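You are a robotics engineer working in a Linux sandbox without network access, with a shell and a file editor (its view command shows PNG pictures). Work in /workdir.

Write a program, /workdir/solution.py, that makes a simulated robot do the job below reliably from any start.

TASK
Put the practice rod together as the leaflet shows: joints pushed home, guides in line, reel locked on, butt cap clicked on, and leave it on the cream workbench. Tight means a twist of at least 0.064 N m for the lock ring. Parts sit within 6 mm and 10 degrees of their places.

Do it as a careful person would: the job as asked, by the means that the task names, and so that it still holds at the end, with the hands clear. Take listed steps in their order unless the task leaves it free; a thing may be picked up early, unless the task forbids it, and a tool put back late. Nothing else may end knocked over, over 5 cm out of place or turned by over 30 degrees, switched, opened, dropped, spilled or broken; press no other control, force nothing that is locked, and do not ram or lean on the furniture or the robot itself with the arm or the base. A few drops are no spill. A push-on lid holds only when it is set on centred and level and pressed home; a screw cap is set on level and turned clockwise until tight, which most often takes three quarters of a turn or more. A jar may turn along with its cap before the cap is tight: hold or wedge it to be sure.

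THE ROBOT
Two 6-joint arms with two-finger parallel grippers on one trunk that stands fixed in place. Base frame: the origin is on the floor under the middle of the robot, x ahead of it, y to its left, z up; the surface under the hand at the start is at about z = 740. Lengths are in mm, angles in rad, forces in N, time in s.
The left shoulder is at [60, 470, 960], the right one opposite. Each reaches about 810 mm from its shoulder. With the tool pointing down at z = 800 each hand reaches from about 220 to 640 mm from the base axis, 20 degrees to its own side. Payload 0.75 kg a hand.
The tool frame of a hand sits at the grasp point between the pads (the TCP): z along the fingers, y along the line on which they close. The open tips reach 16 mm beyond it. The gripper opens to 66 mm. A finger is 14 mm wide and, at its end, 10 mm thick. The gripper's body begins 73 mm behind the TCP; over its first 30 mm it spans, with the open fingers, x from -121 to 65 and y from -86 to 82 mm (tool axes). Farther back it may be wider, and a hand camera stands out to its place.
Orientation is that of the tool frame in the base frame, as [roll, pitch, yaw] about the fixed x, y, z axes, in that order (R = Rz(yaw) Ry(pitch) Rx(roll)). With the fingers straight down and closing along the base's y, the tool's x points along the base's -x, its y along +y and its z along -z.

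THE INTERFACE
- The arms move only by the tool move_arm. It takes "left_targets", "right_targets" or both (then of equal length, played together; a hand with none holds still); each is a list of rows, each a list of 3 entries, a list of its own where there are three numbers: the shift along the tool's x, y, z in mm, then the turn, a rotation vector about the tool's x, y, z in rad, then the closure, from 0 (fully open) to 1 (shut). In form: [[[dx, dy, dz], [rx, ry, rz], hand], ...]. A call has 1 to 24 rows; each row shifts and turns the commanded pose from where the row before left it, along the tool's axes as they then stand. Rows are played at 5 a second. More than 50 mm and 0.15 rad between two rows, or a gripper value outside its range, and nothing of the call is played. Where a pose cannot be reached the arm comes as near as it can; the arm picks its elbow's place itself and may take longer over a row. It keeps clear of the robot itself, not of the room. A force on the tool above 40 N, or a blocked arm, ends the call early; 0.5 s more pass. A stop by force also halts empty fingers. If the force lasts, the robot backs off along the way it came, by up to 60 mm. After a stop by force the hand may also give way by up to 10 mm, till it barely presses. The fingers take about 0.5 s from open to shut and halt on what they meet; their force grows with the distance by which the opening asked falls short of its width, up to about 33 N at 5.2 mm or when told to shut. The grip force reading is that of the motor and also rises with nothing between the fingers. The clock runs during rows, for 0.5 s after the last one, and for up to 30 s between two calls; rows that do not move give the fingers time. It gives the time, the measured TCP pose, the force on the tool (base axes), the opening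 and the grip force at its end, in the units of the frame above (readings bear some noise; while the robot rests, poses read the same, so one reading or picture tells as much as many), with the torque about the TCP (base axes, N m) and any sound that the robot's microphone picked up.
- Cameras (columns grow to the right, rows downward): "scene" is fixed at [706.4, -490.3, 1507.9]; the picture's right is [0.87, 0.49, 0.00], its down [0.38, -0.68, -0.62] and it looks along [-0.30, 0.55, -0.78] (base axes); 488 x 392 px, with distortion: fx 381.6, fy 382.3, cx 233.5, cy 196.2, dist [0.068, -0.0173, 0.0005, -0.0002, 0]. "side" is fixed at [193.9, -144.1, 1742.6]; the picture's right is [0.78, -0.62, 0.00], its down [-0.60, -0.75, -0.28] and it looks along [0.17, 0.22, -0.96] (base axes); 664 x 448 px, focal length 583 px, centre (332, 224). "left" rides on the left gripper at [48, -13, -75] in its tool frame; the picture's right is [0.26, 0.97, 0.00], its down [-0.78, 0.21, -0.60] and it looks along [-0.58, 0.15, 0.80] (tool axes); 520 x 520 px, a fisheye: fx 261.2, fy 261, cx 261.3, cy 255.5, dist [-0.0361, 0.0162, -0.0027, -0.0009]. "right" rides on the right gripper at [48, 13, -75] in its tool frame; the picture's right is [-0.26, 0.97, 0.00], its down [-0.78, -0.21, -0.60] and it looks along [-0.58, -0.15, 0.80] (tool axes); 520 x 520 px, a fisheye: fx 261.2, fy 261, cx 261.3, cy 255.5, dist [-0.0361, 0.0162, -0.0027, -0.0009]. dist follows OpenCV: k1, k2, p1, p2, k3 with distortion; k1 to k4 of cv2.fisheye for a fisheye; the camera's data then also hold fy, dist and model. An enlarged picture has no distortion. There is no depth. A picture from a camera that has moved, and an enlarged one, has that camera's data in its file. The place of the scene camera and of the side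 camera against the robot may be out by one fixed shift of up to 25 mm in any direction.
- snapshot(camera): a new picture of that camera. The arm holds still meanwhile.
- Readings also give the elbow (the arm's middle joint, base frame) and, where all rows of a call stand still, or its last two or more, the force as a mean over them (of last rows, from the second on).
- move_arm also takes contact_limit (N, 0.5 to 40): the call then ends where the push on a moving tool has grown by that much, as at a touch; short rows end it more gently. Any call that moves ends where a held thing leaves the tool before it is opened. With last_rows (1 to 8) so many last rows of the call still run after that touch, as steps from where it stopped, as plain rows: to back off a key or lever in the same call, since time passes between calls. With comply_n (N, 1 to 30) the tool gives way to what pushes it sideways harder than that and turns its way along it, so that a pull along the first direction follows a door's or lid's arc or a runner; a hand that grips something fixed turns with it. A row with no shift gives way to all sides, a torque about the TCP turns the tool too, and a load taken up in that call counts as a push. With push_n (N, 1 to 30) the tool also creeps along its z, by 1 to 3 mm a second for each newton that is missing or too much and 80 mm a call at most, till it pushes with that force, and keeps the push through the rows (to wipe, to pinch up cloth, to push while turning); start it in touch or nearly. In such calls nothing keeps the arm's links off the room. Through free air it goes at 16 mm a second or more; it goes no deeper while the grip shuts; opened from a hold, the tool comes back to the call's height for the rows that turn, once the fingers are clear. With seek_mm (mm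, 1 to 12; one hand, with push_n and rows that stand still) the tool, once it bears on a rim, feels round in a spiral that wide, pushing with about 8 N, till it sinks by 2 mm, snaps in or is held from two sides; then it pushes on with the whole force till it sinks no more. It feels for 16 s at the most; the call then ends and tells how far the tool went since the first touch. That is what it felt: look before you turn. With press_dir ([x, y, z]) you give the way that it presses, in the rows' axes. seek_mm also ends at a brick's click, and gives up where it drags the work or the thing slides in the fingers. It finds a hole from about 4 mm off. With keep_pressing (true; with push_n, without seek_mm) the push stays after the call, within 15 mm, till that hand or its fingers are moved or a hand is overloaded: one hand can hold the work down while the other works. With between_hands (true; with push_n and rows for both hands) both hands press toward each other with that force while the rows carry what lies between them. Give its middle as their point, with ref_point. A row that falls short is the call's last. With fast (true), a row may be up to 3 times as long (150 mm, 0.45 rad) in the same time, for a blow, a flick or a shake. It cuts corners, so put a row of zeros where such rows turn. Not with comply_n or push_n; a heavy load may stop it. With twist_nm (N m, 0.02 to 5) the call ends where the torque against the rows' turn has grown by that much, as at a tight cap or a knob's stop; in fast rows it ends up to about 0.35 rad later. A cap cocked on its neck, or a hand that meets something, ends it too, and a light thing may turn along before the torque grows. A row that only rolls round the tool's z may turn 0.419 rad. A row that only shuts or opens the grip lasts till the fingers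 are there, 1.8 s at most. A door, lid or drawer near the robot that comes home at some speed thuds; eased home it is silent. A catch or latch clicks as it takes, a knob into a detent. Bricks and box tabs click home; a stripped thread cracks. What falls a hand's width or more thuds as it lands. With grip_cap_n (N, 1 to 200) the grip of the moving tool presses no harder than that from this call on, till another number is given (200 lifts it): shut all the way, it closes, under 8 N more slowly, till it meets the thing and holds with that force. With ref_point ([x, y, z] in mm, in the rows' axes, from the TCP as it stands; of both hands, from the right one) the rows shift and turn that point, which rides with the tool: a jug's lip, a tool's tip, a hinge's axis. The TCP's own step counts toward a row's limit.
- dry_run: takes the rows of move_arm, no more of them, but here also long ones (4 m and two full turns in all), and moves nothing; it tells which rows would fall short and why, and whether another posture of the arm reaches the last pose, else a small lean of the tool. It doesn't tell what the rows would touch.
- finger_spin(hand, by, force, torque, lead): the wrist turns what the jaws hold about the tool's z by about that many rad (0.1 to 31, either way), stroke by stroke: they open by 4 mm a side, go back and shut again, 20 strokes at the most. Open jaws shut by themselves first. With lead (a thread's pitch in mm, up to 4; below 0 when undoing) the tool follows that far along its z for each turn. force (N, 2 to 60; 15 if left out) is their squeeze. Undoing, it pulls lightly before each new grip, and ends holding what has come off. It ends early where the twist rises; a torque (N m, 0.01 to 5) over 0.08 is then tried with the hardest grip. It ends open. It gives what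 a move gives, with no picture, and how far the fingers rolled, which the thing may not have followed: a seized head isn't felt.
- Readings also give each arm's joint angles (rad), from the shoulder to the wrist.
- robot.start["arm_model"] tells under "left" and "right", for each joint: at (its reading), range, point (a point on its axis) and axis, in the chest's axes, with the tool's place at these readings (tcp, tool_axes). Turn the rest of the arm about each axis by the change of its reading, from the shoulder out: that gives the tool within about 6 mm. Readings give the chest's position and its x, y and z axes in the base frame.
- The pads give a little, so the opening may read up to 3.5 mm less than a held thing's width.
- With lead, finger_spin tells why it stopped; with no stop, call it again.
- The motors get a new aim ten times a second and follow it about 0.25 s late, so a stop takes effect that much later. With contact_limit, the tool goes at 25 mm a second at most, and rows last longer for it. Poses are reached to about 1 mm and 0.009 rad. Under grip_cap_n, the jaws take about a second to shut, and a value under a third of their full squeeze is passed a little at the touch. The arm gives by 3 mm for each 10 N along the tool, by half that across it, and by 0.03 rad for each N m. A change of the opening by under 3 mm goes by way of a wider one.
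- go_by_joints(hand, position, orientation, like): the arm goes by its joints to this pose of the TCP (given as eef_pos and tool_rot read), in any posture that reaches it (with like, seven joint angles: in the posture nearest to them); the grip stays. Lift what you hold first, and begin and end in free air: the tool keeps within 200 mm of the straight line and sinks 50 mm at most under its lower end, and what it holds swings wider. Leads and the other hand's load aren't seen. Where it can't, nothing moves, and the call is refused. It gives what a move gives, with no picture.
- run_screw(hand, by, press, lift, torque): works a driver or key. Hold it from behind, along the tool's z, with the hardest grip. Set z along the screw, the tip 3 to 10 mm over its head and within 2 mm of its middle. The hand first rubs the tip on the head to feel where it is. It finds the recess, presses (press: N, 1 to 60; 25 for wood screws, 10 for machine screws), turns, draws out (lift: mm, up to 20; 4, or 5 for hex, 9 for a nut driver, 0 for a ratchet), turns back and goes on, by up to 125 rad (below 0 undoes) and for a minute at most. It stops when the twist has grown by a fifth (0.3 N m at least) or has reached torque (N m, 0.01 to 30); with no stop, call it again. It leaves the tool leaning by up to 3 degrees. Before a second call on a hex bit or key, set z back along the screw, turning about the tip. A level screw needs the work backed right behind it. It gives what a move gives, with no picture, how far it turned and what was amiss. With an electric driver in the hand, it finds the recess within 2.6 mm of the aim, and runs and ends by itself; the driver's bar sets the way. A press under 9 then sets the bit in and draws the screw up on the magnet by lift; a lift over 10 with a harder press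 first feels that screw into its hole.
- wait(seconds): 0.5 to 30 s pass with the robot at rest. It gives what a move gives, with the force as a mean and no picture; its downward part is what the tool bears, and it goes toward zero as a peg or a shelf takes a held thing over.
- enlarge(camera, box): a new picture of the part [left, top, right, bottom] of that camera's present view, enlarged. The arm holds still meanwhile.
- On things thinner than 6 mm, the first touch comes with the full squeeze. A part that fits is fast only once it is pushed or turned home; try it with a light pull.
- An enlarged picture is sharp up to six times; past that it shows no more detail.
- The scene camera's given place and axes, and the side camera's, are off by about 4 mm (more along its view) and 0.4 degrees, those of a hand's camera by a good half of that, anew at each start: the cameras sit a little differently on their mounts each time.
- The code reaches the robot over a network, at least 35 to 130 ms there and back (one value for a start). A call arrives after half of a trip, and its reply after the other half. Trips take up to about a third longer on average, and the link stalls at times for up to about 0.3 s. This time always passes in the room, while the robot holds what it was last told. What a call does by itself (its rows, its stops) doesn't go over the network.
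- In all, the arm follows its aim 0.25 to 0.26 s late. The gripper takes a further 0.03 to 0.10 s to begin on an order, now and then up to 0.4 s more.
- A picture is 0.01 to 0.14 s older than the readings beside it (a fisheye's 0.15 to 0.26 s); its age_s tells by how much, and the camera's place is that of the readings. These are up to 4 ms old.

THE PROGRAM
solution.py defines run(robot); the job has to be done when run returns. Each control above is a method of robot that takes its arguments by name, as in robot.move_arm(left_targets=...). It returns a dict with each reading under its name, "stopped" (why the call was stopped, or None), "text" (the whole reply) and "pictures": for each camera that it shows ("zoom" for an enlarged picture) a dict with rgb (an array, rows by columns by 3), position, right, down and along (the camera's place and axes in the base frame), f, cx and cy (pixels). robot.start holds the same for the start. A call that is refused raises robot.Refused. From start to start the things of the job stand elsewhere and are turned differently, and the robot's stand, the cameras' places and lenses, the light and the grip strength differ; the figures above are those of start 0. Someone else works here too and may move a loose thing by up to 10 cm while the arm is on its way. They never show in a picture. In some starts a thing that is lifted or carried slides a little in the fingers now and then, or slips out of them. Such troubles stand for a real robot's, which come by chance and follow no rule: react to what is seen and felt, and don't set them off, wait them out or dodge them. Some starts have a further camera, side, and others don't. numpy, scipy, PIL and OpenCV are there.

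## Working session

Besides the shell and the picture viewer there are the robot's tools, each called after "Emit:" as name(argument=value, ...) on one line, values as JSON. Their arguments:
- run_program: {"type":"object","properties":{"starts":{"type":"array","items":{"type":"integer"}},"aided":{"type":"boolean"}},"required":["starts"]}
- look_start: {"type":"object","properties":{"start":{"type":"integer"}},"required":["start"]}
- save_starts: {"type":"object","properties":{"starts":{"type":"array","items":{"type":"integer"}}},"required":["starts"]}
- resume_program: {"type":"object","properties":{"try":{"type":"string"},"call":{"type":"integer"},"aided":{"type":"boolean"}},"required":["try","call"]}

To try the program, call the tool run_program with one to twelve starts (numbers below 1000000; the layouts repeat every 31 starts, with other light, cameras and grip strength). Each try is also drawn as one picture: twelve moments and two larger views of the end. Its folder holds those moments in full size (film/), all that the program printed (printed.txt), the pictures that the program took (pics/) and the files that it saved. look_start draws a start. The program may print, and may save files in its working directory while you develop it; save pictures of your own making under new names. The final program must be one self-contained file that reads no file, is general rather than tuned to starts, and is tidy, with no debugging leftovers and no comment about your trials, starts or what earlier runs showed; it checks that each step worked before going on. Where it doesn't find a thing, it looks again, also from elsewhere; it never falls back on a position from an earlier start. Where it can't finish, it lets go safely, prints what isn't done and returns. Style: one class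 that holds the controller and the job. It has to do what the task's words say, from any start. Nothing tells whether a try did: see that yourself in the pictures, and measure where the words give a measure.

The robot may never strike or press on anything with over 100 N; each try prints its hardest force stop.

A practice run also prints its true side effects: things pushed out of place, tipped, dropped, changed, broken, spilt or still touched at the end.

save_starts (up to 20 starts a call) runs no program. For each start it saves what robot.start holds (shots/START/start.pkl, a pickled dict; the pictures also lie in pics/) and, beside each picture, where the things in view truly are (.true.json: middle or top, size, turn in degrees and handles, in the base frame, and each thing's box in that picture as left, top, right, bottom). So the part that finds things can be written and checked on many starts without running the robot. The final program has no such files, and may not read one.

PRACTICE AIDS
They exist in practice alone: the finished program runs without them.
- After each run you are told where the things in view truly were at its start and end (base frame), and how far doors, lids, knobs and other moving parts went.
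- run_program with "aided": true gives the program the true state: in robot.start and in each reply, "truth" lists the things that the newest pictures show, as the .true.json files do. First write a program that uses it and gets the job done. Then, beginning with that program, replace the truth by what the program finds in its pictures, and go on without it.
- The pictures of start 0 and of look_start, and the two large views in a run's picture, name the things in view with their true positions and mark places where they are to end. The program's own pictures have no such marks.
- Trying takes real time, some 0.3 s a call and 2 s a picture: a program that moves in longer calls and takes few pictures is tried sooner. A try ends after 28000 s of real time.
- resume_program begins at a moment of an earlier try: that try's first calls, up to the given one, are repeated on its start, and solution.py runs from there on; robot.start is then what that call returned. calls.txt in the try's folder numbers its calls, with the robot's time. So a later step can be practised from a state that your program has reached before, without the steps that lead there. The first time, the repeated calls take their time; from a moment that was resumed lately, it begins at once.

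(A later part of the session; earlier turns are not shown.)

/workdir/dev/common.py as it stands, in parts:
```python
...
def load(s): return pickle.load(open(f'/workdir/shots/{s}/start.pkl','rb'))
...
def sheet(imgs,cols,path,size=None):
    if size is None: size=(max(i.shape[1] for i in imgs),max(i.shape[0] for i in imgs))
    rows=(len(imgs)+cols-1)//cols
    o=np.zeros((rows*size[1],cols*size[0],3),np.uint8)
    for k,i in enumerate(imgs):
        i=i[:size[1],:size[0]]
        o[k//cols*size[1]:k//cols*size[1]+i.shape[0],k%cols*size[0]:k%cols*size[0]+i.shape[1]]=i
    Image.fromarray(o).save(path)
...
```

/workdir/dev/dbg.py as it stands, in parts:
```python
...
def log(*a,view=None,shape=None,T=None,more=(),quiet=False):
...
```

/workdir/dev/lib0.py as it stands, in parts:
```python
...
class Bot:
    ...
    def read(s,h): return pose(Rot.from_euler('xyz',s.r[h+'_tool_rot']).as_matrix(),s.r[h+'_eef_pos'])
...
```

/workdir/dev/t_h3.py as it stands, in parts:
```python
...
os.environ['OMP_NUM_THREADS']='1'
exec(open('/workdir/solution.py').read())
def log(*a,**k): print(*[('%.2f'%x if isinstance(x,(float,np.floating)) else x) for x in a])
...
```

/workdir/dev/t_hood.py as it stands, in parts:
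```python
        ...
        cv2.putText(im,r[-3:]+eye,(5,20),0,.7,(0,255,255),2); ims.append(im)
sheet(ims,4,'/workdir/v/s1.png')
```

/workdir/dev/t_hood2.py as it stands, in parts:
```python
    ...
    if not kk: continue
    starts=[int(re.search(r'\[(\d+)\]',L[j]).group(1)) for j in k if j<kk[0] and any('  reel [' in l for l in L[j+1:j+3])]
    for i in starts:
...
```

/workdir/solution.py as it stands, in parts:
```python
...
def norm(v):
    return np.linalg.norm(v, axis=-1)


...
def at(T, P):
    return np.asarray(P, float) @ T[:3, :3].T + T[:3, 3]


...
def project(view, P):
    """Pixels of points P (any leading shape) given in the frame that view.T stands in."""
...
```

Emit:
run_program(starts=[126,129,131,132,134,135,137,139,142,145,147,149])

```text
start 126: the program ran to its end; ended at 1342 s after 602 calls; force stops 0; side effects: none; picture: runs/048_start126/film.png
truly, at the start (base frame, mm): cream workbench top [625.0, -20.0, 740.0], turned -90.0 degrees; red-banded rod section middle [492.0, 223.0, 764.0], turned -50.0 degrees; yellow-banded rod section middle [444.0, 185.0, 764.0], turned 125.0 degrees; green-banded rod section middle [546.0, 261.0, 765.0], turned -53.0 degrees; blue-banded rod section middle [468.0, 203.0, 758.0], turned 37.0 degrees; white-banded rod section middle [529.0, 248.0, 766.0], turned 128.0 degrees; cork-gripped butt section middle [589.0, -249.0, 766.0], turned -101.0 degrees; small fly reel middle [425.0, -28.0, 758.0], turned 115.0 degrees; lock ring middle [549.0, -43.0, 748.0], turned 89.0 degrees; butt cap middle [495.0, -268.0, 750.0], turned 126.0 degrees; section rest middle [495.0, 223.0, 754.0], turned -53.0 degrees; blue small fly reel spool middle [419.0, -27.0, 775.0], turned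 to 0.0 degrees (shut 0.0, open 360.0)
truly, at the end (base frame, mm): cream workbench top [625.0, -20.0, 740.0], turned -90.0 degrees; red-banded rod section middle [318.0, 533.0, 744.0], turned -173.0 degrees; yellow-banded rod section middle [328.0, 355.0, 745.0], turned -174.0 degrees; green-banded rod section middle [338.0, 179.0, 747.0], turned -172.0 degrees; blue-banded rod section middle [346.0, 4.0, 749.0], turned -171.0 degrees; white-banded rod section middle [356.0, -172.0, 751.0], turned -171.0 degrees; cork-gripped butt section middle [376.0, -386.0, 753.0], turned -171.0 degrees; small fly reel middle [336.0, -467.0, 759.0], turned -167.0 degrees; lock ring middle [383.0, -499.0, 754.0], turned -177.0 degrees; butt cap middle [385.0, -523.0, 755.0], turned -169.0 degrees; blue small fly reel spool middle [330.0, -469.0, 776.0], turned to 0.9 degrees (shut 0.0, open 360.0)
truly, parts that move: blue small fly reel spool turns from 0 (shut) to 360 (open) degrees: 0 at the start, 0 to 0 on the way, -0 at the end; blue small fly reel drag knob turns from 0 (shut) to 300 (open) degrees: 0 at the start, 0 to 0 on the way, -0 at the end; blue small fly reel spool turns from 0 (shut) to 360 (open) degrees: -0 at the start, -0 to -0 on the way, -0 at the end; blue small fly reel drag knob turns from 0 (shut) to 300 (open) degrees: 0 at the start, 0 to 0 on the way, 0 at the end; blue small fly reel spool turns from 0 (shut) to 360 (open) degrees: -0 at the start, -0 to -0 on the way, -0 at the end; blue small fly reel drag knob turns from 0 (shut) to 300 (open) degrees: 0 at the start, 0 to 0 on the way, 0 at the end; blue small fly reel spool turns from 0 (shut) to 360 (open) degrees: -0 at the start, -0 to -0 on the way, -0 at the end; blue small fly reel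 drag knob turns from 0 (shut) to 300 (open) degrees: 0 at the start, 0 to 0 on the way, 0 at the end
The rod is put together and lies on the bench.

start 129: the program ran to its end; ended at 1634 s after 770 calls; force stops 0; side effects: none; picture: runs/048_start129/film.png
truly, at the start (base frame, mm): cream workbench top [675.0, -20.0, 740.0], turned -90.0 degrees; red-banded rod section middle [539.0, 255.0, 764.0], turned -79.0 degrees; yellow-banded rod section middle [479.0, 244.0, 764.0], turned 97.0 degrees; green-banded rod section middle [605.0, 262.0, 765.0], turned -82.0 degrees; blue-banded rod section middle [509.0, 248.0, 758.0], turned 8.0 degrees; white-banded rod section middle [583.0, 259.0, 766.0], turned 100.0 degrees; cork-gripped butt section middle [687.0, -274.0, 766.0], turned -74.0 degrees; small fly reel middle [588.0, -67.0, 758.0], turned 130.0 degrees; lock ring middle [452.0, -265.0, 748.0], turned -102.0 degrees; butt cap middle [469.0, -72.0, 750.0], turned 49.0 degrees; section rest middle [542.0, 253.0, 754.0], turned -82.0 degrees; blue small fly reel spool middle [581.0, -67.0, 775.0], turned to 0.0 degrees (shut 0.0, open 360.0)
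truly, at the end (base frame, mm): cream workbench top [675.0, -20.0, 740.0], turned -90.0 degrees; red-banded rod section middle [379.0, 517.0, 744.0], turned -172.0 degrees; yellow-banded rod section middle [389.0, 339.0, 745.0], turned -173.0 degrees; green-banded rod section middle [399.0, 164.0, 747.0], turned -172.0 degrees; blue-banded rod section middle [407.0, -12.0, 748.0], turned -165.0 degrees; white-banded rod section middle [417.0, -188.0, 751.0], turned -171.0 degrees; cork-gripped butt section middle [437.0, -402.0, 753.0], turned -171.0 degrees; small fly reel middle [397.0, -483.0, 759.0], turned -169.0 degrees; lock ring middle [444.0, -515.0, 754.0], turned 3.0 degrees; butt cap middle [446.0, -539.0, 755.0], turned -176.0 degrees
truly, parts that move: blue small fly reel spool turns from 0 (shut) to 360 (open) degrees: 0 at the start, 0 to 0 on the way, 0 at the end; blue small fly reel drag knob turns from 0 (shut) to 300 (open) degrees: 0 at the start, 0 to 0 on the way, 0 at the end; blue small fly reel spool turns from 0 (shut) to 360 (open) degrees: 0 at the start, 0 to 0 on the way, 0 at the end; blue small fly reel drag knob turns from 0 (shut) to 300 (open) degrees: 0 at the start, 0 to 0 on the way, 0 at the end; blue small fly reel spool turns from 0 (shut) to 360 (open) degrees: -0 at the start, -0 to -0 on the way, -0 at the end; blue small fly reel drag knob turns from 0 (shut) to 300 (open) degrees: 0 at the start, 0 to 0 on the way, 0 at the end; blue small fly reel spool turns from 0 (shut) to 360 (open) degrees: -0 at the start, -0 to -0 on the way, -0 at the end; blue small fly reel drag knob turns from 0 (shut) to 300 (open) degrees: 0 at the start, 0 to 0 on the way, 0 at the end
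The rod is put together and lies on the bench.

start 131: the program ran to its end; ended at 1368 s after 602 calls; force stops 0; side effects: none; picture: runs/048_start131/film.png
truly, at the start (base frame, mm): cream workbench top [575.0, -70.0, 740.0], turned -90.0 degrees; red-banded rod section middle [503.0, 182.0, 764.0], turned -86.0 degrees; yellow-banded rod section middle [442.0, 178.0, 764.0], turned 90.0 degrees; green-banded rod section middle [570.0, 181.0, 765.0], turned -89.0 degrees; blue-banded rod section middle [472.0, 179.0, 758.0], turned 1.0 degrees; white-banded rod section middle [548.0, 180.0, 766.0], turned 92.0 degrees; cork-gripped butt section middle [543.0, -327.0, 766.0], turned -93.0 degrees; small fly reel middle [562.0, -94.0, 758.0], turned 141.0 degrees; lock ring middle [410.0, 5.0, 748.0], turned -56.0 degrees; butt cap middle [405.0, -79.0, 750.0], turned -59.0 degrees; blue small fly reel spool middle [556.0, -96.0, 775.0], turned to 0.0 degrees (shut 0.0, open 360.0); section rest middle [506.0, 179.0, 754.0], turned -89.0 degrees; grip rest middle [543.0, -317.0, 752.0], turned -93.0 degrees
truly, at the end (base frame, mm): cream workbench top [575.0, -70.0, 740.0], turned -90.0 degrees; red-banded rod section middle [291.0, 514.0, 744.0], turned -169.0 degrees; yellow-banded rod section middle [313.0, 338.0, 745.0], turned -169.0 degrees; green-banded rod section middle [335.0, 163.0, 747.0], turned -169.0 degrees; blue-banded rod section middle [355.0, -12.0, 749.0], turned -166.0 degrees; white-banded rod section middle [377.0, -187.0, 751.0], turned -167.0 degrees; cork-gripped butt section middle [412.0, -398.0, 753.0], turned -167.0 degrees; small fly reel middle [377.0, -482.0, 759.0], turned -164.0 degrees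; lock ring middle [426.0, -511.0, 754.0], turned 19.0 degrees; butt cap middle [429.0, -535.0, 755.0], turned 76.0 degrees; blue small fly reel spool middle [372.0, -484.0, 776.0], turned to 1.0 degrees (shut 0.0, open 360.0)
truly, parts that move: blue small fly reel spool turns from 0 (shut) to 360 (open) degrees: 0 at the start, 0 to 0 on the way, -0 at the end; blue small fly reel drag knob turns from 0 (shut) to 300 (open) degrees: 0 at the start, 0 to 0 on the way, 0 at the end; blue small fly reel spool turns from 0 (shut) to 360 (open) degrees: 0 at the start, 0 to 0 on the way, -0 at the end; blue small fly reel drag knob turns from 0 (shut) to 300 (open) degrees: 0 at the start, 0 to 0 on the way, 0 at the end; blue small fly reel spool turns from 0 (shut) to 360 (open) degrees: 0 at the start, 0 to 0 on the way, 0 at the end; blue small fly reel drag knob turns from 0 (shut) to 300 (open) degrees: 0 at the start, 0 to 0 on the way, 0 at the end; blue small fly reel spool turns from 0 (shut) to 360 (open) degrees: 0.1 at the start, 0.1 to 0.1 on the way, 0.1 at the end; blue small fly reel drag knob turns from 0 (shut) to 300 (open) degrees: 0 at the start, 0 to 0 on the way, 0 at the end
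The rod is put together and lies on the bench.

start 132: the program ran to its end; ended at 1544 s after 753 calls; force stops 0; side effects: none; picture: runs/048_start132/film.png
truly, at the start (base frame, mm): cream workbench top [575.0, -70.0, 740.0], turned -90.0 degrees; red-banded rod section middle [475.0, 183.0, 764.0], turned -87.0 degrees; yellow-banded rod section middle [414.0, 180.0, 764.0], turned 89.0 degrees; green-banded rod section middle [542.0, 181.0, 765.0], turned -90.0 degrees; blue-banded rod section middle [444.0, 180.0, 758.0], turned 1.0 degrees; white-banded rod section middle [520.0, 181.0, 766.0], turned 92.0 degrees; cork-gripped butt section middle [592.0, -268.0, 766.0], turned -88.0 degrees; small fly reel middle [571.0, -34.0, 758.0], turned 155.0 degrees; lock ring middle [425.0, -175.0, 748.0], turned -107.0 degrees; butt cap middle [386.0, -334.0, 750.0], turned 74.0 degrees; section rest middle [478.0, 181.0, 754.0], turned -89.0 degrees; blue small fly reel spool middle [564.0, -37.0, 775.0], turned to 0.0 degrees (shut 0.0, open 360.0); grip rest middle [592.0, -258.0, 752.0], turned -88.0 degrees
truly, at the end (base frame, mm): cream workbench top [575.0, -70.0, 740.0], turned -90.0 degrees; red-banded rod section middle [229.0, -448.0, 744.0], turned -12.0 degrees; yellow-banded rod section middle [264.0, -273.0, 746.0], turned -12.0 degrees; green-banded rod section middle [298.0, -100.0, 748.0], turned -12.0 degrees; blue-banded rod section middle [331.0, 73.0, 751.0], turned -12.0 degrees; white-banded rod section middle [365.0, 245.0, 754.0], turned -12.0 degrees; cork-gripped butt section middle [413.0, 454.0, 753.0], turned -13.0 degrees; small fly reel middle [392.0, 539.0, 780.0], turned -12.0 degrees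; lock ring middle [436.0, 566.0, 754.0], turned -10.0 degrees; butt cap middle [386.0, -334.0, 750.0], turned 74.0 degrees; blue small fly reel drag knob middle [396.0, 538.0, 796.0], turned to 0.0 degrees (shut 0.0, open 300.0); blue small fly reel spool middle [379.0, 542.0, 769.0], turned to 83.8 degrees (shut 0.0, open 360.0)
truly, parts that move: blue small fly reel spool turns from 0 (shut) to 360 (open) degrees: 0 at the start, 0 to 0 on the way, 0 at the end; blue small fly reel drag knob turns from 0 (shut) to 300 (open) degrees: 0 at the start, 0 to 0 on the way, 0 at the end; blue small fly reel spool turns from 0 (shut) to 360 (open) degrees: 0 at the start, 0 to 0 on the way, 0 at the end; blue small fly reel drag knob turns from 0 (shut) to 300 (open) degrees: 0 at the start, 0 to 0 on the way, 0 at the end; blue small fly reel spool turns from 0 (shut) to 360 (open) degrees: 0 at the start, 0 to 0 on the way, 0 at the end; blue small fly reel drag knob turns from 0 (shut) to 300 (open) degrees: 0 at the start, 0 to 0 on the way, 0 at the end; blue small fly reel spool turns from 0 (shut) to 360 (open) degrees: 0 at the start, 0 to 0 on the way, 0 at the end; blue small fly reel drag knob turns from 0 (shut) to 300 (open) degrees: 0 at the start, 0 to 0 on the way, 0 at the end
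Not done: the cap part is not fitted; the rod is not laid on the bench. Last trouble: the cap part is not where it was.

start 134: the program ran to its end; ended at 1306 s after 635 calls; force stops 0; side effects: none; picture: runs/048_start134/film.png
truly, at the start (base frame, mm): cream workbench top [525.0, -20.0, 740.0], turned -90.0 degrees; red-banded rod section middle [448.0, 268.0, 764.0], turned -109.0 degrees; yellow-banded rod section middle [390.0, 289.0, 764.0], turned 67.0 degrees; green-banded rod section middle [509.0, 242.0, 765.0], turned -112.0 degrees; blue-banded rod section middle [419.0, 278.0, 758.0], turned -22.0 degrees; white-banded rod section middle [489.0, 250.0, 766.0], turned 70.0 degrees; cork-gripped butt section middle [498.0, -258.0, 766.0], turned -91.0 degrees; small fly reel middle [317.0, 57.0, 758.0], turned 143.0 degrees; lock ring middle [404.0, 100.0, 748.0], turned 85.0 degrees; butt cap middle [285.0, -316.0, 750.0], turned -80.0 degrees; section rest middle [450.0, 265.0, 754.0], turned -112.0 degrees; blue small fly reel spool middle [310.0, 55.0, 775.0], turned to 0.0 degrees (shut 0.0, open 360.0); blue small fly reel drag knob middle [311.0, 57.0, 743.0], turned to 0.0 degrees (shut 0.0, open 300.0); leaflet middle [720.0, 87.0, 873.0], turned -95.0 degrees; grip rest middle [499.0, -248.0, 752.0], turned -91.0 degrees
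truly, at the end (base frame, mm): cream workbench top [525.0, -20.0, 740.0], turned -90.0 degrees; red-banded rod section middle [242.0, 517.0, 744.0], turned -171.0 degrees; yellow-banded rod section middle [256.0, 339.0, 745.0], turned -169.0 degrees; green-banded rod section middle [271.0, 164.0, 747.0], turned -168.0 degrees; blue-banded rod section middle [283.0, -12.0, 749.0], turned -165.0 degrees; white-banded rod section middle [297.0, -187.0, 751.0], turned -167.0 degrees; cork-gripped butt section middle [323.0, -400.0, 753.0], turned -169.0 degrees; small fly reel middle [285.0, -483.0, 759.0], turned -166.0 degrees; lock ring middle [333.0, -514.0, 754.0], turned 5.0 degrees; butt cap middle [335.0, -537.0, 755.0], turned 6.0 degrees; blue small fly reel spool middle [279.0, -484.0, 776.0], turned to 1.2 degrees (shut 0.0, open 360.0); blue small fly reel drag knob middle [277.0, -483.0, 744.0], turned to 0.0 degrees (shut 0.0, open 300.0)
truly, parts that move: blue small fly reel spool turns from 0 (shut) to 360 (open) degrees: 0 at the start, 0 to 0 on the way, 0 at the end; blue small fly reel drag knob turns from 0 (shut) to 300 (open) degrees: 0 at the start, 0 to 0 on the way, 0 at the end; blue small fly reel spool turns from 0 (shut) to 360 (open) degrees: -0 at the start, -0 to -0 on the way, -0 at the end; blue small fly reel drag knob turns from 0 (shut) to 300 (open) degrees: 0.1 at the start, 0.1 to 0.1 on the way, 0.1 at the end; blue small fly reel spool turns from 0 (shut) to 360 (open) degrees: 0 at the start, 0 to 0 on the way, 0 at the end; blue small fly reel drag knob turns from 0 (shut) to 300 (open) degrees: 0.1 at the start, 0.1 to 0.1 on the way, 0.1 at the end; blue small fly reel spool turns from 0 (shut) to 360 (open) degrees: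 0 at the start, 0 to 0 on the way, 0 at the end; blue small fly reel drag knob turns from 0 (shut) to 300 (open) degrees: 0.1 at the start, 0.1 to 0.1 on the way, 0.1 at the end
The rod is put together and lies on the bench.

start 135: the program ran to its end; ended at 1373 s after 618 calls; force stops 0; side effects: none; picture: runs/048_start135/film.png
truly, at the start (base frame, mm): cream workbench top [575.0, 30.0, 740.0], turned -90.0 degrees; red-banded rod section middle [474.0, 169.0, 764.0], turned -74.0 degrees; yellow-banded rod section middle [415.0, 152.0, 764.0], turned 102.0 degrees; green-banded rod section middle [540.0, 182.0, 765.0], turned -77.0 degrees; blue-banded rod section middle [445.0, 159.0, 758.0], turned 13.0 degrees; white-banded rod section middle [518.0, 177.0, 766.0], turned 104.0 degrees; cork-gripped butt section middle [585.0, -180.0, 766.0], turned -90.0 degrees; small fly reel middle [446.0, -6.0, 758.0], turned 146.0 degrees; lock ring middle [480.0, -94.0, 748.0], turned 178.0 degrees; butt cap middle [521.0, -318.0, 750.0], turned 134.0 degrees; section rest middle [478.0, 167.0, 754.0], turned -77.0 degrees; blue small fly reel spool middle [440.0, -8.0, 775.0], turned to 0.0 degrees (shut 0.0, open 360.0); grip rest middle [585.0, -170.0, 752.0], turned -90.0 degrees; leaflet middle [758.0, 88.0, 873.0], turned -81.0 degrees
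truly, at the end (base frame, mm): cream workbench top [575.0, 30.0, 740.0], turned -90.0 degrees; red-banded rod section middle [289.0, 512.0, 744.0], turned -173.0 degrees; yellow-banded rod section middle [304.0, 335.0, 745.0], turned -172.0 degrees; green-banded rod section middle [319.0, 159.0, 747.0], turned -172.0 degrees; blue-banded rod section middle [332.0, -16.0, 749.0], turned -170.0 degrees; white-banded rod section middle [347.0, -191.0, 751.0], turned -170.0 degrees; cork-gripped butt section middle [373.0, -404.0, 753.0], turned -169.0 degrees; small fly reel middle [335.0, -487.0, 759.0], turned -165.0 degrees; lock ring middle [383.0, -518.0, 754.0], turned 4.0 degrees; butt cap middle [386.0, -542.0, 755.0], turned 5.0 degrees; blue small fly reel spool middle [330.0, -489.0, 776.0], turned to 1.3 degrees (shut 0.0, open 360.0); blue small fly reel drag knob middle [328.0, -488.0, 744.0], turned to 0.1 degrees (shut 0.0, open 300.0)
truly, parts that move: blue small fly reel spool turns from 0 (shut) to 360 (open) degrees: 0 at the start, 0 to 0 on the way, 0 at the end; blue small fly reel drag knob turns from 0 (shut) to 300 (open) degrees: 0 at the start, 0 to 0 on the way, 0 at the end; blue small fly reel spool turns from 0 (shut) to 360 (open) degrees: -0 at the start, -0 to -0 on the way, -0 at the end; blue small fly reel drag knob turns from 0 (shut) to 300 (open) degrees: 0 at the start, 0 to 0 on the way, 0 at the end; blue small fly reel spool turns from 0 (shut) to 360 (open) degrees: 0 at the start, 0 to 0 on the way, 0 at the end; blue small fly reel drag knob turns from 0 (shut) to 300 (open) degrees: 0 at the start, 0 to 0 on the way, 0 at the end; blue small fly reel spool turns from 0 (shut) to 360 (open) degrees: 0 at the start,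 0 to 0 on the way, 0 at the end; blue small fly reel drag knob turns from 0 (shut) to 300 (open) degrees: 0 at the start, 0 to 0 on the way, 0 at the end
The rod is put together and lies on the bench.

start 137: the program ran to its end; ended at 1648 s after 781 calls; force stops 0; side effects: none; picture: runs/048_start137/film.png
truly, at the start (base frame, mm): cream workbench top [625.0, 30.0, 740.0], turned -90.0 degrees; red-banded rod section middle [528.0, 255.0, 764.0], turned -70.0 degrees; yellow-banded rod section middle [470.0, 235.0, 764.0], turned 106.0 degrees; green-banded rod section middle [593.0, 272.0, 765.0], turned -73.0 degrees; blue-banded rod section middle [499.0, 244.0, 758.0], turned 17.0 degrees; white-banded rod section middle [572.0, 266.0, 766.0], turned 108.0 degrees; cork-gripped butt section middle [640.0, -106.0, 766.0], turned -93.0 degrees; small fly reel middle [488.0, 8.0, 758.0], turned 145.0 degrees; lock ring middle [440.0, -177.0, 748.0], turned 22.0 degrees; butt cap middle [517.0, -123.0, 750.0], turned -65.0 degrees; section rest middle [532.0, 254.0, 754.0], turned -73.0 degrees; blue small fly reel spool middle [481.0, 6.0, 775.0], turned to 0.0 degrees (shut 0.0, open 360.0)
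truly, at the end (base frame, mm): cream workbench top [625.0, 30.0, 740.0], turned -90.0 degrees; red-banded rod section middle [307.0, -445.0, 744.0], turned -6.0 degrees; yellow-banded rod section middle [320.0, -267.0, 746.0], turned -6.0 degrees; green-banded rod section middle [334.0, -92.0, 748.0], turned -6.0 degrees; blue-banded rod section middle [346.0, 84.0, 751.0], turned -6.0 degrees; white-banded rod section middle [360.0, 259.0, 753.0], turned -6.0 degrees; cork-gripped butt section middle [384.0, 473.0, 753.0], turned -7.0 degrees; small fly reel middle [349.0, 555.0, 772.0], turned -6.0 degrees; lock ring middle [393.0, 586.0, 754.0], turned 175.0 degrees; butt cap middle [517.0, -123.0, 750.0], turned -65.0 degrees; blue small fly reel drag knob middle [350.0, 554.0, 788.0], turned to 0.0 degrees (shut 0.0, open 300.0); blue small fly reel spool middle [336.0, 558.0, 760.0], turned to 14.6 degrees (shut 0.0, open 360.0)
truly, parts that move: blue small fly reel spool turns from 0 (shut) to 360 (open) degrees: 0 at the start, 0 to 0 on the way, 0 at the end; blue small fly reel drag knob turns from 0 (shut) to 300 (open) degrees: 0 at the start, 0 to 0 on the way, 0 at the end; blue small fly reel spool turns from 0 (shut) to 360 (open) degrees: 0 at the start, 0 to 0 on the way, 0 at the end; blue small fly reel drag knob turns from 0 (shut) to 300 (open) degrees: 0 at the start, 0 to 0 on the way, 0 at the end; blue small fly reel spool turns from 0 (shut) to 360 (open) degrees: 0 at the start, 0 to 0 on the way, 0 at the end; blue small fly reel drag knob turns from 0 (shut) to 300 (open) degrees: 0 at the start, 0 to 0 on the way, 0 at the end; blue small fly reel spool turns from 0 (shut) to 360 (open) degrees: 0 at the start, 0 to 0 on the way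, 0 at the end; blue small fly reel drag knob turns from 0 (shut) to 300 (open) degrees: 0 at the start, 0 to 0 on the way, 0 at the end
Not done: the cap part is not fitted; the rod is not laid on the bench. Last trouble: the cap part is not where it was.

start 139: the program ran to its end; ended at 1454 s after 710 calls; force stops 0; side effects: none; picture: runs/048_start139/film.png
truly, at the start (base frame, mm): cream workbench top [575.0, 30.0, 740.0], turned -90.0 degrees; red-banded rod section middle [490.0, 252.0, 764.0], turned -57.0 degrees; yellow-banded rod section middle [438.0, 220.0, 764.0], turned 118.0 degrees; green-banded rod section middle [549.0, 283.0, 765.0], turned -61.0 degrees; blue-banded rod section middle [464.0, 235.0, 758.0], turned 30.0 degrees; white-banded rod section middle [530.0, 273.0, 766.0], turned 121.0 degrees; cork-gripped butt section middle [600.0, -180.0, 766.0], turned -86.0 degrees; small fly reel middle [501.0, 58.0, 758.0], turned 138.0 degrees; lock ring middle [473.0, -227.0, 748.0], turned 35.0 degrees; butt cap middle [406.0, -259.0, 750.0], turned -37.0 degrees; blue small fly reel spool middle [494.0, 57.0, 775.0], turned to 0.0 degrees (shut 0.0, open 360.0); section rest middle [493.0, 252.0, 754.0], turned -60.0 degrees; grip rest middle [600.0, -170.0, 752.0], turned -86.0 degrees; leaflet middle [760.0, 42.0, 873.0], turned -90.0 degrees
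truly, at the end (base frame, mm): cream workbench top [575.0, 30.0, 740.0], turned -90.0 degrees; red-banded rod section middle [283.0, 510.0, 744.0], turned -169.0 degrees; yellow-banded rod section middle [308.0, 333.0, 745.0], turned -168.0 degrees; green-banded rod section middle [333.0, 159.0, 747.0], turned -168.0 degrees; blue-banded rod section middle [356.0, -15.0, 749.0], turned -166.0 degrees; white-banded rod section middle [381.0, -190.0, 751.0], turned -165.0 degrees; cork-gripped butt section middle [420.0, -401.0, 753.0], turned -165.0 degrees; small fly reel middle [387.0, -485.0, 759.0], turned -164.0 degrees; lock ring middle [437.0, -513.0, 754.0], turned -172.0 degrees; butt cap middle [441.0, -537.0, 754.0], turned 11.0 degrees; blue small fly reel spool middle [382.0, -488.0, 777.0], turned to 0.0 degrees (shut 0.0, open 360.0)
truly, parts that move: blue small fly reel spool turns from 0 (shut) to 360 (open) degrees: 0 at the start, 0 to 0 on the way, 0 at the end; blue small fly reel drag knob turns from 0 (shut) to 300 (open) degrees: 0 at the start, 0 to 0 on the way, 0 at the end; blue small fly reel spool turns from 0 (shut) to 360 (open) degrees: 0 at the start, 0 to 0 on the way, 0 at the end; blue small fly reel drag knob turns from 0 (shut) to 300 (open) degrees: 0 at the start, 0 to 0 on the way, 0 at the end; blue small fly reel spool turns from 0 (shut) to 360 (open) degrees: 0 at the start, 0 to 0 on the way, 0 at the end; blue small fly reel drag knob turns from 0 (shut) to 300 (open) degrees: 0.1 at the start, 0.1 to 0.1 on the way, 0.1 at the end; blue small fly reel spool turns from 0 (shut) to 360 (open) degrees: -0 at the start, -0 to -0 on the way, -0 at the end; blue small fly reel drag knob turns from 0 (shut) to 300 (open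) degrees: 0.1 at the start, 0.1 to 0.1 on the way, 0.1 at the end
The rod is put together and lies on the bench.

start 142: the program ran to its end; ended at 1585 s after 758 calls; force stops 0; side effects: none; picture: runs/048_start142/film.png
truly, at the start (base frame, mm): cream workbench top [575.0, 30.0, 740.0], turned -90.0 degrees; red-banded rod section middle [465.0, 268.0, 764.0], turned -82.0 degrees; yellow-banded rod section middle [404.0, 260.0, 764.0], turned 93.0 degrees; green-banded rod section middle [532.0, 271.0, 765.0], turned -86.0 degrees; blue-banded rod section middle [435.0, 263.0, 758.0], turned 5.0 degrees; white-banded rod section middle [510.0, 269.0, 766.0], turned 96.0 degrees; cork-gripped butt section middle [555.0, -178.0, 766.0], turned -88.0 degrees; small fly reel middle [347.0, 64.0, 758.0], turned 131.0 degrees; lock ring middle [472.0, 92.0, 748.0], turned -122.0 degrees; butt cap middle [273.0, -79.0, 750.0], turned 176.0 degrees; blue small fly reel spool middle [340.0, 64.0, 775.0], turned to 0.0 degrees (shut 0.0, open 360.0); section rest middle [469.0, 266.0, 754.0], turned -85.0 degrees; blue small fly reel drag knob middle [341.0, 65.0, 743.0], turned to 0.0 degrees (shut 0.0, open 300.0); grip rest middle [555.0, -168.0, 752.0], turned -89.0 degrees
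truly, at the end (base frame, mm): cream workbench top [575.0, 30.0, 740.0], turned -90.0 degrees; red-banded rod section middle [286.0, 510.0, 744.0], turned -171.0 degrees; yellow-banded rod section middle [306.0, 333.0, 746.0], turned -171.0 degrees; green-banded rod section middle [326.0, 158.0, 747.0], turned -169.0 degrees; blue-banded rod section middle [343.0, -17.0, 749.0], turned -168.0 degrees; white-banded rod section middle [363.0, -192.0, 751.0], turned -167.0 degrees; cork-gripped butt section middle [395.0, -404.0, 753.0], turned -168.0 degrees; small fly reel middle [359.0, -488.0, 759.0], turned -166.0 degrees; lock ring middle [408.0, -517.0, 754.0], turned 7.0 degrees; butt cap middle [411.0, -541.0, 754.0], turned 5.0 degrees; blue small fly reel spool middle [354.0, -490.0, 776.0], turned to 2.4 degrees (shut 0.0, open 360.0)
truly, parts that move: blue small fly reel spool turns from 0 (shut) to 360 (open) degrees: 0 at the start, 0 to 0 on the way, 0 at the end; blue small fly reel drag knob turns from 0 (shut) to 300 (open) degrees: 0 at the start, 0 to 0 on the way, 0 at the end; blue small fly reel spool turns from 0 (shut) to 360 (open) degrees: -0 at the start, -0 to -0 on the way, -0 at the end; blue small fly reel drag knob turns from 0 (shut) to 300 (open) degrees: 0 at the start, 0 to 0 on the way, 0 at the end; blue small fly reel spool turns from 0 (shut) to 360 (open) degrees: -0 at the start, -0 to -0 on the way, -0 at the end; blue small fly reel drag knob turns from 0 (shut) to 300 (open) degrees: 0 at the start, 0 to 0 on the way, 0 at the end; blue small fly reel spool turns from 0 (shut) to 360 (open) degrees: 0 at the start, 0 to 0 on the way, 0 at the end; blue small fly reel drag knob turns from 0 (shut) to 300 (open) degrees: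 0 at the start, 0 to 0 on the way, 0 at the end
The rod is put together and lies on the bench.

start 145: the program ran to its end; ended at 1297 s after 570 calls; force stops 0; side effects: none; picture: runs/048_start145/film.png
truly, at the start (base frame, mm): cream workbench top [575.0, -20.0, 740.0], turned -90.0 degrees; red-banded rod section middle [526.0, 207.0, 764.0], turned -106.0 degrees; yellow-banded rod section middle [468.0, 225.0, 764.0], turned 69.0 degrees; green-banded rod section middle [588.0, 183.0, 765.0], turned -110.0 degrees; blue-banded rod section middle [496.0, 215.0, 758.0], turned -19.0 degrees; white-banded rod section middle [568.0, 190.0, 766.0], turned 72.0 degrees; cork-gripped butt section middle [611.0, -249.0, 766.0], turned -91.0 degrees; small fly reel middle [505.0, -5.0, 758.0], turned 163.0 degrees; lock ring middle [372.0, 54.0, 748.0], turned 165.0 degrees; butt cap middle [369.0, -159.0, 750.0], turned -35.0 degrees; blue small fly reel spool middle [499.0, -9.0, 775.0], turned to 0.0 degrees (shut 0.0, open 360.0); section rest middle [528.0, 204.0, 754.0], turned -109.0 degrees; grip rest middle [611.0, -238.0, 752.0], turned -91.0 degrees
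truly, at the end (base frame, mm): cream workbench top [575.0, -20.0, 740.0], turned -90.0 degrees; red-banded rod section middle [295.0, 515.0, 744.0], turned -169.0 degrees; yellow-banded rod section middle [322.0, 339.0, 745.0], turned -169.0 degrees; green-banded rod section middle [348.0, 165.0, 747.0], turned -168.0 degrees; blue-banded rod section middle [372.0, -10.0, 749.0], turned -166.0 degrees; white-banded rod section middle [398.0, -184.0, 751.0], turned -166.0 degrees; cork-gripped butt section middle [437.0, -394.0, 753.0], turned -166.0 degrees; small fly reel middle [405.0, -479.0, 759.0], turned -162.0 degrees; lock ring middle [455.0, -507.0, 754.0], turned 7.0 degrees; butt cap middle [458.0, -531.0, 755.0], turned -175.0 degrees
truly, parts that move: blue small fly reel spool turns from 0 (shut) to 360 (open) degrees: 0 at the start, 0 to 0 on the way, 0 at the end; blue small fly reel drag knob turns from 0 (shut) to 300 (open) degrees: 0 at the start, 0 to 0 on the way, 0 at the end; blue small fly reel spool turns from 0 (shut) to 360 (open) degrees: -0 at the start, -0 to -0 on the way, -0 at the end; blue small fly reel drag knob turns from 0 (shut) to 300 (open) degrees: 0 at the start, 0 to 0 on the way, 0 at the end; blue small fly reel spool turns from 0 (shut) to 360 (open) degrees: -0 at the start, -0 to -0 on the way, -0 at the end; blue small fly reel drag knob turns from 0 (shut) to 300 (open) degrees: 0 at the start, 0 to 0 on the way, 0 at the end; blue small fly reel spool turns from 0 (shut) to 360 (open) degrees: 0 at the start, 0 to 0 on the way, 0 at the end; blue small fly reel drag knob turns from 0 (shut) to 300 (open) degrees: 0 at the start, 0 to 0 on the way, 0 at the end
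The rod is put together and lies on the bench.

start 147: the program ran to its end; ended at 1845 s after 834 calls; force stops 0; side effects: none; picture: runs/048_start147/film.png
truly, at the start (base frame, mm): cream workbench top [575.0, 30.0, 740.0], turned -90.0 degrees; red-banded rod section middle [472.0, 208.0, 764.0], turned -102.0 degrees; yellow-banded rod section middle [412.0, 221.0, 764.0], turned 74.0 degrees; green-banded rod section middle [536.0, 189.0, 765.0], turned -105.0 degrees; blue-banded rod section middle [441.0, 214.0, 758.0], turned -14.0 degrees; white-banded rod section middle [515.0, 195.0, 766.0], turned 77.0 degrees; cork-gripped butt section middle [580.0, -147.0, 766.0], turned -84.0 degrees; small fly reel middle [431.0, -11.0, 758.0], turned 162.0 degrees; lock ring middle [350.0, -213.0, 748.0], turned -66.0 degrees; butt cap middle [403.0, -91.0, 750.0], turned 115.0 degrees; blue small fly reel spool middle [425.0, -15.0, 775.0], turned to 0.0 degrees (shut 0.0, open 360.0); section rest middle [474.0, 205.0, 754.0], turned -104.0 degrees; grip rest middle [579.0, -137.0, 752.0], turned -84.0 degrees
truly, at the end (base frame, mm): cream workbench top [575.0, 30.0, 740.0], turned -90.0 degrees; red-banded rod section middle [265.0, 510.0, 744.0], turned -171.0 degrees; yellow-banded rod section middle [286.0, 333.0, 746.0], turned -170.0 degrees; green-banded rod section middle [306.0, 158.0, 747.0], turned -170.0 degrees; blue-banded rod section middle [325.0, -17.0, 749.0], turned -168.0 degrees; white-banded rod section middle [345.0, -192.0, 751.0], turned -168.0 degrees; cork-gripped butt section middle [379.0, -404.0, 753.0], turned -168.0 degrees; small fly reel middle [343.0, -488.0, 759.0], turned -165.0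 degrees; lock ring middle [393.0, -517.0, 754.0], turned 8.0 degrees; butt cap middle [395.0, -541.0, 754.0], turned 5.0 degrees; blue small fly reel spool middle [338.0, -490.0, 776.0], turned to 1.4 degrees (shut 0.0, open 360.0); blue small fly reel drag knob middle [336.0, -489.0, 745.0], turned to 0.0 degrees (shut 0.0, open 300.0)
truly, parts that move: blue small fly reel spool turns from 0 (shut) to 360 (open) degrees: 0 at the start, 0 to 0 on the way, 0 at the end; blue small fly reel drag knob turns from 0 (shut) to 300 (open) degrees: 0 at the start, 0 to 0 on the way, 0 at the end; blue small fly reel spool turns from 0 (shut) to 360 (open) degrees: -0 at the start, -0 to -0 on the way, -0 at the end; blue small fly reel drag knob turns from 0 (shut) to 300 (open) degrees: 0 at the start, 0 to 0 on the way, 0 at the end; blue small fly reel spool turns from 0 (shut) to 360 (open) degrees: -0 at the start, -0 to -0 on the way, -0 at the end; blue small fly reel drag knob turns from 0 (shut) to 300 (open) degrees: 0 at the start, 0 to 0 on the way, 0 at the end; blue small fly reel spool turns from 0 (shut) to 360 (open) degrees: 0 at the start, 0 to 0 on the way, 0 at the end; blue small fly reel drag knob turns from 0 (shut) to 300 (open) degrees: 0 at the start, 0 to 0 on the way, 0 at the end
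The rod is put together and lies on the bench.

start 149: the program ran to its end; ended at 1302 s after 600 calls; force stops 0; side effects: none; picture: runs/048_start149/film.png
truly, at the start (base frame, mm): cream workbench top [525.0, -20.0, 740.0], turned -90.0 degrees; red-banded rod section middle [392.0, 144.0, 764.0], turned -62.0 degrees; yellow-banded rod section middle [338.0, 115.0, 764.0], turned 114.0 degrees; green-banded rod section middle [454.0, 170.0, 765.0], turned -65.0 degrees; blue-banded rod section middle [365.0, 128.0, 758.0], turned 26.0 degrees; white-banded rod section middle [434.0, 161.0, 766.0], turned 117.0 degrees; cork-gripped butt section middle [509.0, -282.0, 766.0], turned -100.0 degrees; small fly reel middle [500.0, -62.0, 758.0], turned 154.0 degrees; lock ring middle [280.0, -83.0, 748.0], turned 2.0 degrees; butt cap middle [349.0, -51.0, 750.0], turned -46.0 degrees; section rest middle [396.0, 143.0, 754.0], turned -64.0 degrees; blue small fly reel spool middle [493.0, -65.0, 775.0], turned to 0.0 degrees (shut 0.0, open 360.0); grip rest middle [511.0, -272.0, 752.0], turned -100.0 degrees; leaflet middle [693.0, -26.0, 873.0], turned -93.0 degrees
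truly, at the end (base frame, mm): cream workbench top [525.0, -20.0, 740.0], turned -90.0 degrees; red-banded rod section middle [212.0, 510.0, 744.0], turned -172.0 degrees; yellow-banded rod section middle [226.0, 333.0, 745.0], turned -172.0 degrees; green-banded rod section middle [241.0, 158.0, 747.0], turned -171.0 degrees; blue-banded rod section middle [253.0, -18.0, 749.0], turned -170.0 degrees; white-banded rod section middle [268.0, -193.0, 751.0], turned -169.0 degrees; cork-gripped butt section middle [294.0, -406.0, 753.0], turned -169.0 degrees; small fly reel middle [256.0, -489.0, 759.0], turned -165.0 degrees; lock ring middle [304.0, -520.0, 755.0], turned -176.0 degrees; butt cap middle [306.0, -544.0, 755.0], turned 5.0 degrees; blue small fly reel spool middle [250.0, -491.0, 776.0], turned to 0.1 degrees (shut 0.0, open 360.0); blue small fly reel drag knob middle [248.0, -490.0, 744.0], turned to 0.0 degrees (shut 0.0, open 300.0)
truly, parts that move: blue small fly reel spool turns from 0 (shut) to 360 (open) degrees: 0 at the start, 0 to 0 on the way, -0 at the end; blue small fly reel drag knob turns from 0 (shut) to 300 (open) degrees: 0 at the start, 0 to 0 on the way, -0 at the end; blue small fly reel spool turns from 0 (shut) to 360 (open) degrees: -0 at the start, -0 to -0 on the way, -0 at the end; blue small fly reel drag knob turns from 0 (shut) to 300 (open) degrees: 0 at the start, 0 to 0 on the way, 0 at the end; blue small fly reel spool turns from 0 (shut) to 360 (open) degrees: -0 at the start, -0 to -0 on the way, -0 at the end; blue small fly reel drag knob turns from 0 (shut) to 300 (open) degrees: 0 at the start, 0 to 0 on the way, 0 at the end; blue small fly reel spool turns from 0 (shut) to 360 (open) degrees: -0 at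 the start, -0 to -0 on the way, -0 at the end; blue small fly reel spool turns from 0 (shut) to 360 (open) degrees: -0.2 at the start, -0.2 to -0.2 on the way, -0.2 at the end
The rod is put together and lies on the bench.
```

```bash
cd /workdir; cat > dev/sb.sh <<'E'
for r in /workdir/runs/$1*; do echo == ${r##*/}; grep -E "SETBACK|MISSED|BLOCKED|TROUBLE|thud|crack" $r/log.txt | cut -c1-110 | awk '{k=$2 $4 $5 $6 $7; if (k==p) {n++} else {if(n) print "   (x" n+1 ")"; n=0; print}; p=k} END{if(n) print "   (x" n+1 ")"}'; done
E
bash dev/sb.sh 048; for s in 132 137; do grep -E "cap" runs/048_start$s/log.txt | grep -v SETB | cut -c1-150 | head -9; done; echo; grep -hE "see right cap|hold right cap" runs/04[78]*/log.txt | awk '{print $3,$6,$7}' | sort | awk '{printf "%s:%s/%s ", substr($1,1,1),$2,$3}' | cut -c1-1500
```

```text
== 048_start126
 381.6  MISSED
1195.4  END MISSED
== 048_start129
 680.6  SETBACK 1 the dot of the butt part is turned away from both cameras join < step < attempt
 706.9  SETBACK 2 the butt part has rolled in the right hand sight_joint < join < step < attempt
1152.6  SETBACK 1 the cap part is not where it was see < pick < step < attempt
   (x12)
== 048_start131
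 825.0  SETBACK 1 the right hand cannot reach [548. -97. 842.] reach < path < move < nudge < pick
1184.9  SETBACK 1 the cap part is not where it was see < pick < step < attempt
== 048_start132
 387.2  MISSED
   (x2)
1055.6  SETBACK 1 the rod turns along with the lock ring before that is tight tighten_ring < fit_ring < step <
1264.8  SETBACK 1 the cap part is not where it was see < pick < step < attempt
   (x4)
1347.5  SETBACK 5 the right hand missed the butt part take < hand_over < step < attempt
1359.7  SETBACK 6 the cap part is not where it was see < pick < step < attempt
   (x3)
1388.9  SETBACK 9 there is no free way for the right hand travel < hand_over < step < attempt
1397.7  SETBACK 10 the cap part is not where it was see < pick < step < attempt
   (x3)
1427.9  SETBACK 13 there is no free way for the right hand travel < hand_over < step < attempt
1436.6  SETBACK 14 the cap part is not where it was see < pick < step < attempt
   (x2)
== 048_start134
 368.5  MISSED
1106.9  SETBACK 1 the cap part is not where it was see < pick < step < attempt
== 048_start135
 857.4  SETBACK 1 the right hand cannot reach [529. -89. 800.] reach < path < move < pick < step
   (x4)
 951.7  SETBACK 5 the ring part is not where it was see < pick < step < attempt
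== 048_start137
 259.7  MISSED
 867.8  SETBACK 1 the right hand cannot reach [482.   1. 837.] reach < path < move < nudge < pick
 948.0  REEL BLOCKED
1019.8  SETBACK 1 the ring part is not where it was see < pick < step < attempt
1259.7  SETBACK 1 the cap part is not where it was see < pick < step < attempt
   (x15)
== 048_start139
 375.7  MISSED
 735.3  SETBACK 1 the dot of the butt part is turned away from both cameras join < step < attempt
 790.1  MISSED
 867.2  TROUBLE left butt w 26.20 f 0.00
1268.3  SETBACK 1 the cap part is not where it was see < pick < step < attempt
   (x2)
== 048_start142
 351.2  SETBACK 1 the left hand missed the green part take < pick < step < attempt
 727.7  SETBACK 1 the dot of the butt part is turned away from both cameras join < step < attempt
   (x3)
 826.0  SETBACK 4 the butt part has rolled in the right hand sight_joint < join < step < attempt
== 048_start145
== 048_start147
 696.0  SETBACK 1 there is no room for both hands stage < join < step < attempt
   (x12)
1127.2  SETBACK 13 the butt part has rolled in the right hand sight_joint < join < step < attempt
== 048_start149
 672.7  SETBACK 1 the dot of the butt part is turned away from both cameras join < step < attempt
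 142.2 [20] spot right cap 0.87 [ 605.21 -412.11  741.06] cap 0.40 0.00
 142.2 [21] spot right cap 0.87 [ 413.59 -178.15  741.98] cap 0.49 0.00
 142.2 [22] spot right cap 0.82 [646.67   4.19 741.06] cap 0.25 0.01
 142.2 [23] spot right cap 0.79 [651.82 152.62 742.06] cap 0.36 0.00
 154.6 [25] spot right cap 0.94 [ 725.75 -183.1   741.89] cap 0.18 0.09
 154.6 [26] spot right cap 0.83 [716.1  -91.24 741.12] cap 0.38 0.00
 154.6 [27] spot right cap 0.83 [650.3   47.58 745.8 ] cap 0.35 0.00
 154.6 [28] spot right cap 0.81 [653.04   3.13 739.86] cap 0.42 0.02
 159.3 [30] spot right cap 0.98 [ 417.86 -178.66  740.38] cap 0.58 0.00
 149.1 [20] spot right cap 1.00 [ 515.88 -134.37  738.  ] cap 1.15 0.82
 149.1     band cap 0.84
1249.6  PICK right cap [ 515.88 -134.37  738.  ] cost 0.00 z [ 0.  0. -1.]
1259.7 [235] see right cap 1.03 0.52 69 [ 2.44  2.47  1.55 -0.23 -0.67  0.  ]
1259.7     band cap 0.53
1268.0 [238] spot right cap 1.00 [ 517.08 -131.64  739.2 ] cap 1.16 0.86
1268.0     band cap 0.83
1268.0  PICK right cap [ 517.08 -131.64  739.2 ] cost 0.00 z [ 0.  0. -1.]
1273.1 [239] see right cap 1.02 0.48 69 [ 1.79 -0.33  0.01 -0.12 -0.46  0.  ]

h:0.89/0.15 h:0.89/0.67 h:0.91/0.75 h:0.92/0.98 h:0.94/0.50 h:0.94/0.80 h:0.95/0.80 h:0.95/0.81 h:0.96/0.58 h:0.96/0.58 h:0.96/0.79 h:0.97/0.31 h:0.97/0.67 h:0.97/0.72 h:0.97/0.80 h:0.97/0.80 h:0.98/0.49 h:0.98/0.60 h:0.98/0.65 h:0.98/0.65 h:0.99/0.70 h:0.99/0.79 h:1.01/0.64 h:1.01/0.72 h:1.01/0.78 h:1.01/0.81 h:1.02/0.89 h:1.03/0.58 h:1.03/0.77 h:1.04/0.80 h:1.05/0.82 h:1.06/0.78 h:1.08/0.75 h:1.08/0.77 s:-0.01/0.00 s:0.02/0.07 s:0.93/0.91 s:0.97/0.42 s:0.97/0.43 s:0.98/0.48 s:0.99/0.34 s:0.99/0.45 s:1.00/0.44 s:1.00/0.46 s:1.00/0.47 s:1.00/0.48 s:1.00/0.48 s:1.01/0.47 s:1.01/0.50 s:1.01/0.51 s:1.02/0.41 s:1.02/0.48 s:1.02/0.53 s:1.02/0.55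 s:1.02/0.55 s:1.03/0.43 s:1.03/0.44 s:1.03/0.45 s:1.03/0.47 s:1.03/0.47 s:1.03/0.50 s:1.03/0.50 s:1.03/0.51 s:1.03/0.52 s:1.03/0.64 s:1.04/0.46 s:1.04/0.47 s:1.04/0.47 s:1.04/0.48 s:1.04/0.49 s:1.04/0.50 s:1.04/0.52 s:1.04/0.52 s:1.04/0.59 s:1.04/0.88 s:1.05/0.45 s:1.05/0.52 s:1.05/0.93 s:1.06/0.47 s:1.06/0.52 s:1.06/0.53 s:1.06/0.84 s:1.06/0.93 s:1.07/0.54 s:1.07/0.57 s:1.07/0.59 s:1.07/0.88 s:1.08/0.84 s:1.09/0.66 s:1.09/0.76 s:1.10/0.61 s:1.10/0.72 s:1.10/0.74 s:1.10/0.86 s:1.10/0.88 s:1.10/0.92 s:1.11/0.74 s:1.11/0.85 s:1.11/0.92 s:1.12/0.66 s:1.12/0.83 s:1.12/0.94 s:1.13/0.76 s:1.13/0.78 s:1.13/0.83 s:1.13/0.87 s:1.14/0.77 s:1.14/0.94 s:1.16/0.86 s:1.16/0.91 s:1.16/0.92 s:1.17/0.88 
```

```bash
cd /workdir; for n in ring cap; do echo $n; for r in runs/04[5-8]*; do grep -A1 -E "(see|spot) [a-z]+ $n " $r/log.txt | grep -B1 band | grep -v '^--' | awk '/band/{printf "%s%s ", k, $4} !/band/{k=($3=="see")?"e":"p"}' | tr ' ' '\n' | sort -u | awk '{a[NR]=$0} END{printf "[%s..%s|", a[1],a[NR]}'; grep -A1 -E "see [a-z]+ $n " $r/log.txt | grep band | awk '{print $4}' | sort | tail -1 | tr '\n' ']'; done; echo; done
cd dev; python3 - <<'E'
import pickle,cv2,numpy as np,re,glob
exec(open('/workdir/solution.py').read())
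from common import sheet
ims=[]
for r in sorted(glob.glob('/workdir/runs/048*'))[:12:2]+['/workdir/runs/048_start132']:
    L=open(r+'/log.txt').read().split('\n')
    for name in ('cap','ring'):
      for kind in ('spot','see'):
        ks=[i for i,l in enumerate(L) if re.search(kind+r' \w+ '+name,l) and 'band' in L[i+1] ]
        if not ks: continue
        i=ks[0] if kind=='see' else ks[-1]
        d=pickle.load(open(r+'/d%03d.pkl'%int(re.search(r'\[(\d+)\]',L[i]).group(1)),'rb')); v=Bag(**d); T=d['fitT']
        u=project(v,at(T,[[10,0,0]]))[0]; hw=v.f[0]*22/norm(v.T[:3,3]-T[:3,3])
        im=cv2.warpAffine(d['rgb'],np.array([[80/hw,0,80-u[0]*80/hw],[0,80/hw,80-u[1]*80/hw]]),(160,160),flags=cv2.INTER_CUBIC)
        cv2.putText(im,r[-3:]+name+kind+L[i+1][-4:],(2,12),0,.45,(0,0,255),1); ims.append(im)
sheet(ims,8,'/workdir/v/s1.png')
E
```

```text
ring
[e0.00..p0.00|0.03][e0.00..p0.01|0.11][e0.02..p0.00|0.22][e0.00..p0.04|0.02][e0.00..p0.02|0.26][e0.00..p0.00|0.02][p0.00..p0.00|[e0.00..p0.00|0.03][e0.00..p0.09|0.54][e0.00..p0.00|0.01][e0.00..p0.00|0.04][e0.00..p0.00|0.24][e0.00..p0.00|0.00][e0.00..p0.00|0.00][e0.00..p0.00|0.00][e0.00..p0.00|0.00][e0.00..p0.00|0.20][e0.00..p0.00|0.00][e0.00..p0.00|0.01][e0.00..p0.00|0.30][e0.00..p0.00|0.00][e0.00..p0.00|0.00][e0.00..p0.00|0.00]
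cap
[p0.89..p0.89|[p0.75..p0.75|[e0.91..p1.00|1.00][e0.79..p0.88|0.90][e0.89..p0.96|0.98][e0.79..p0.99|0.83][p0.99..p0.99|[e0.64..p0.81|0.71][e0.96..p0.85|0.96][e0.74..p0.78|0.89][e0.68..p0.97|0.95][e0.85..p1.00|0.88][e0.46..p0.97|0.63][e0.96..p1.00|0.97][e0.36..p0.80|0.51][e0.62..p0.91|0.83][e0.87..p0.98|0.94][e0.43..p0.95|0.53][e0.55..p0.76|0.75][e0.85..p0.96|0.94][e0.84..p0.84|0.95][e0.84..p0.98|0.92][e0.71..p0.82|0.80]
```

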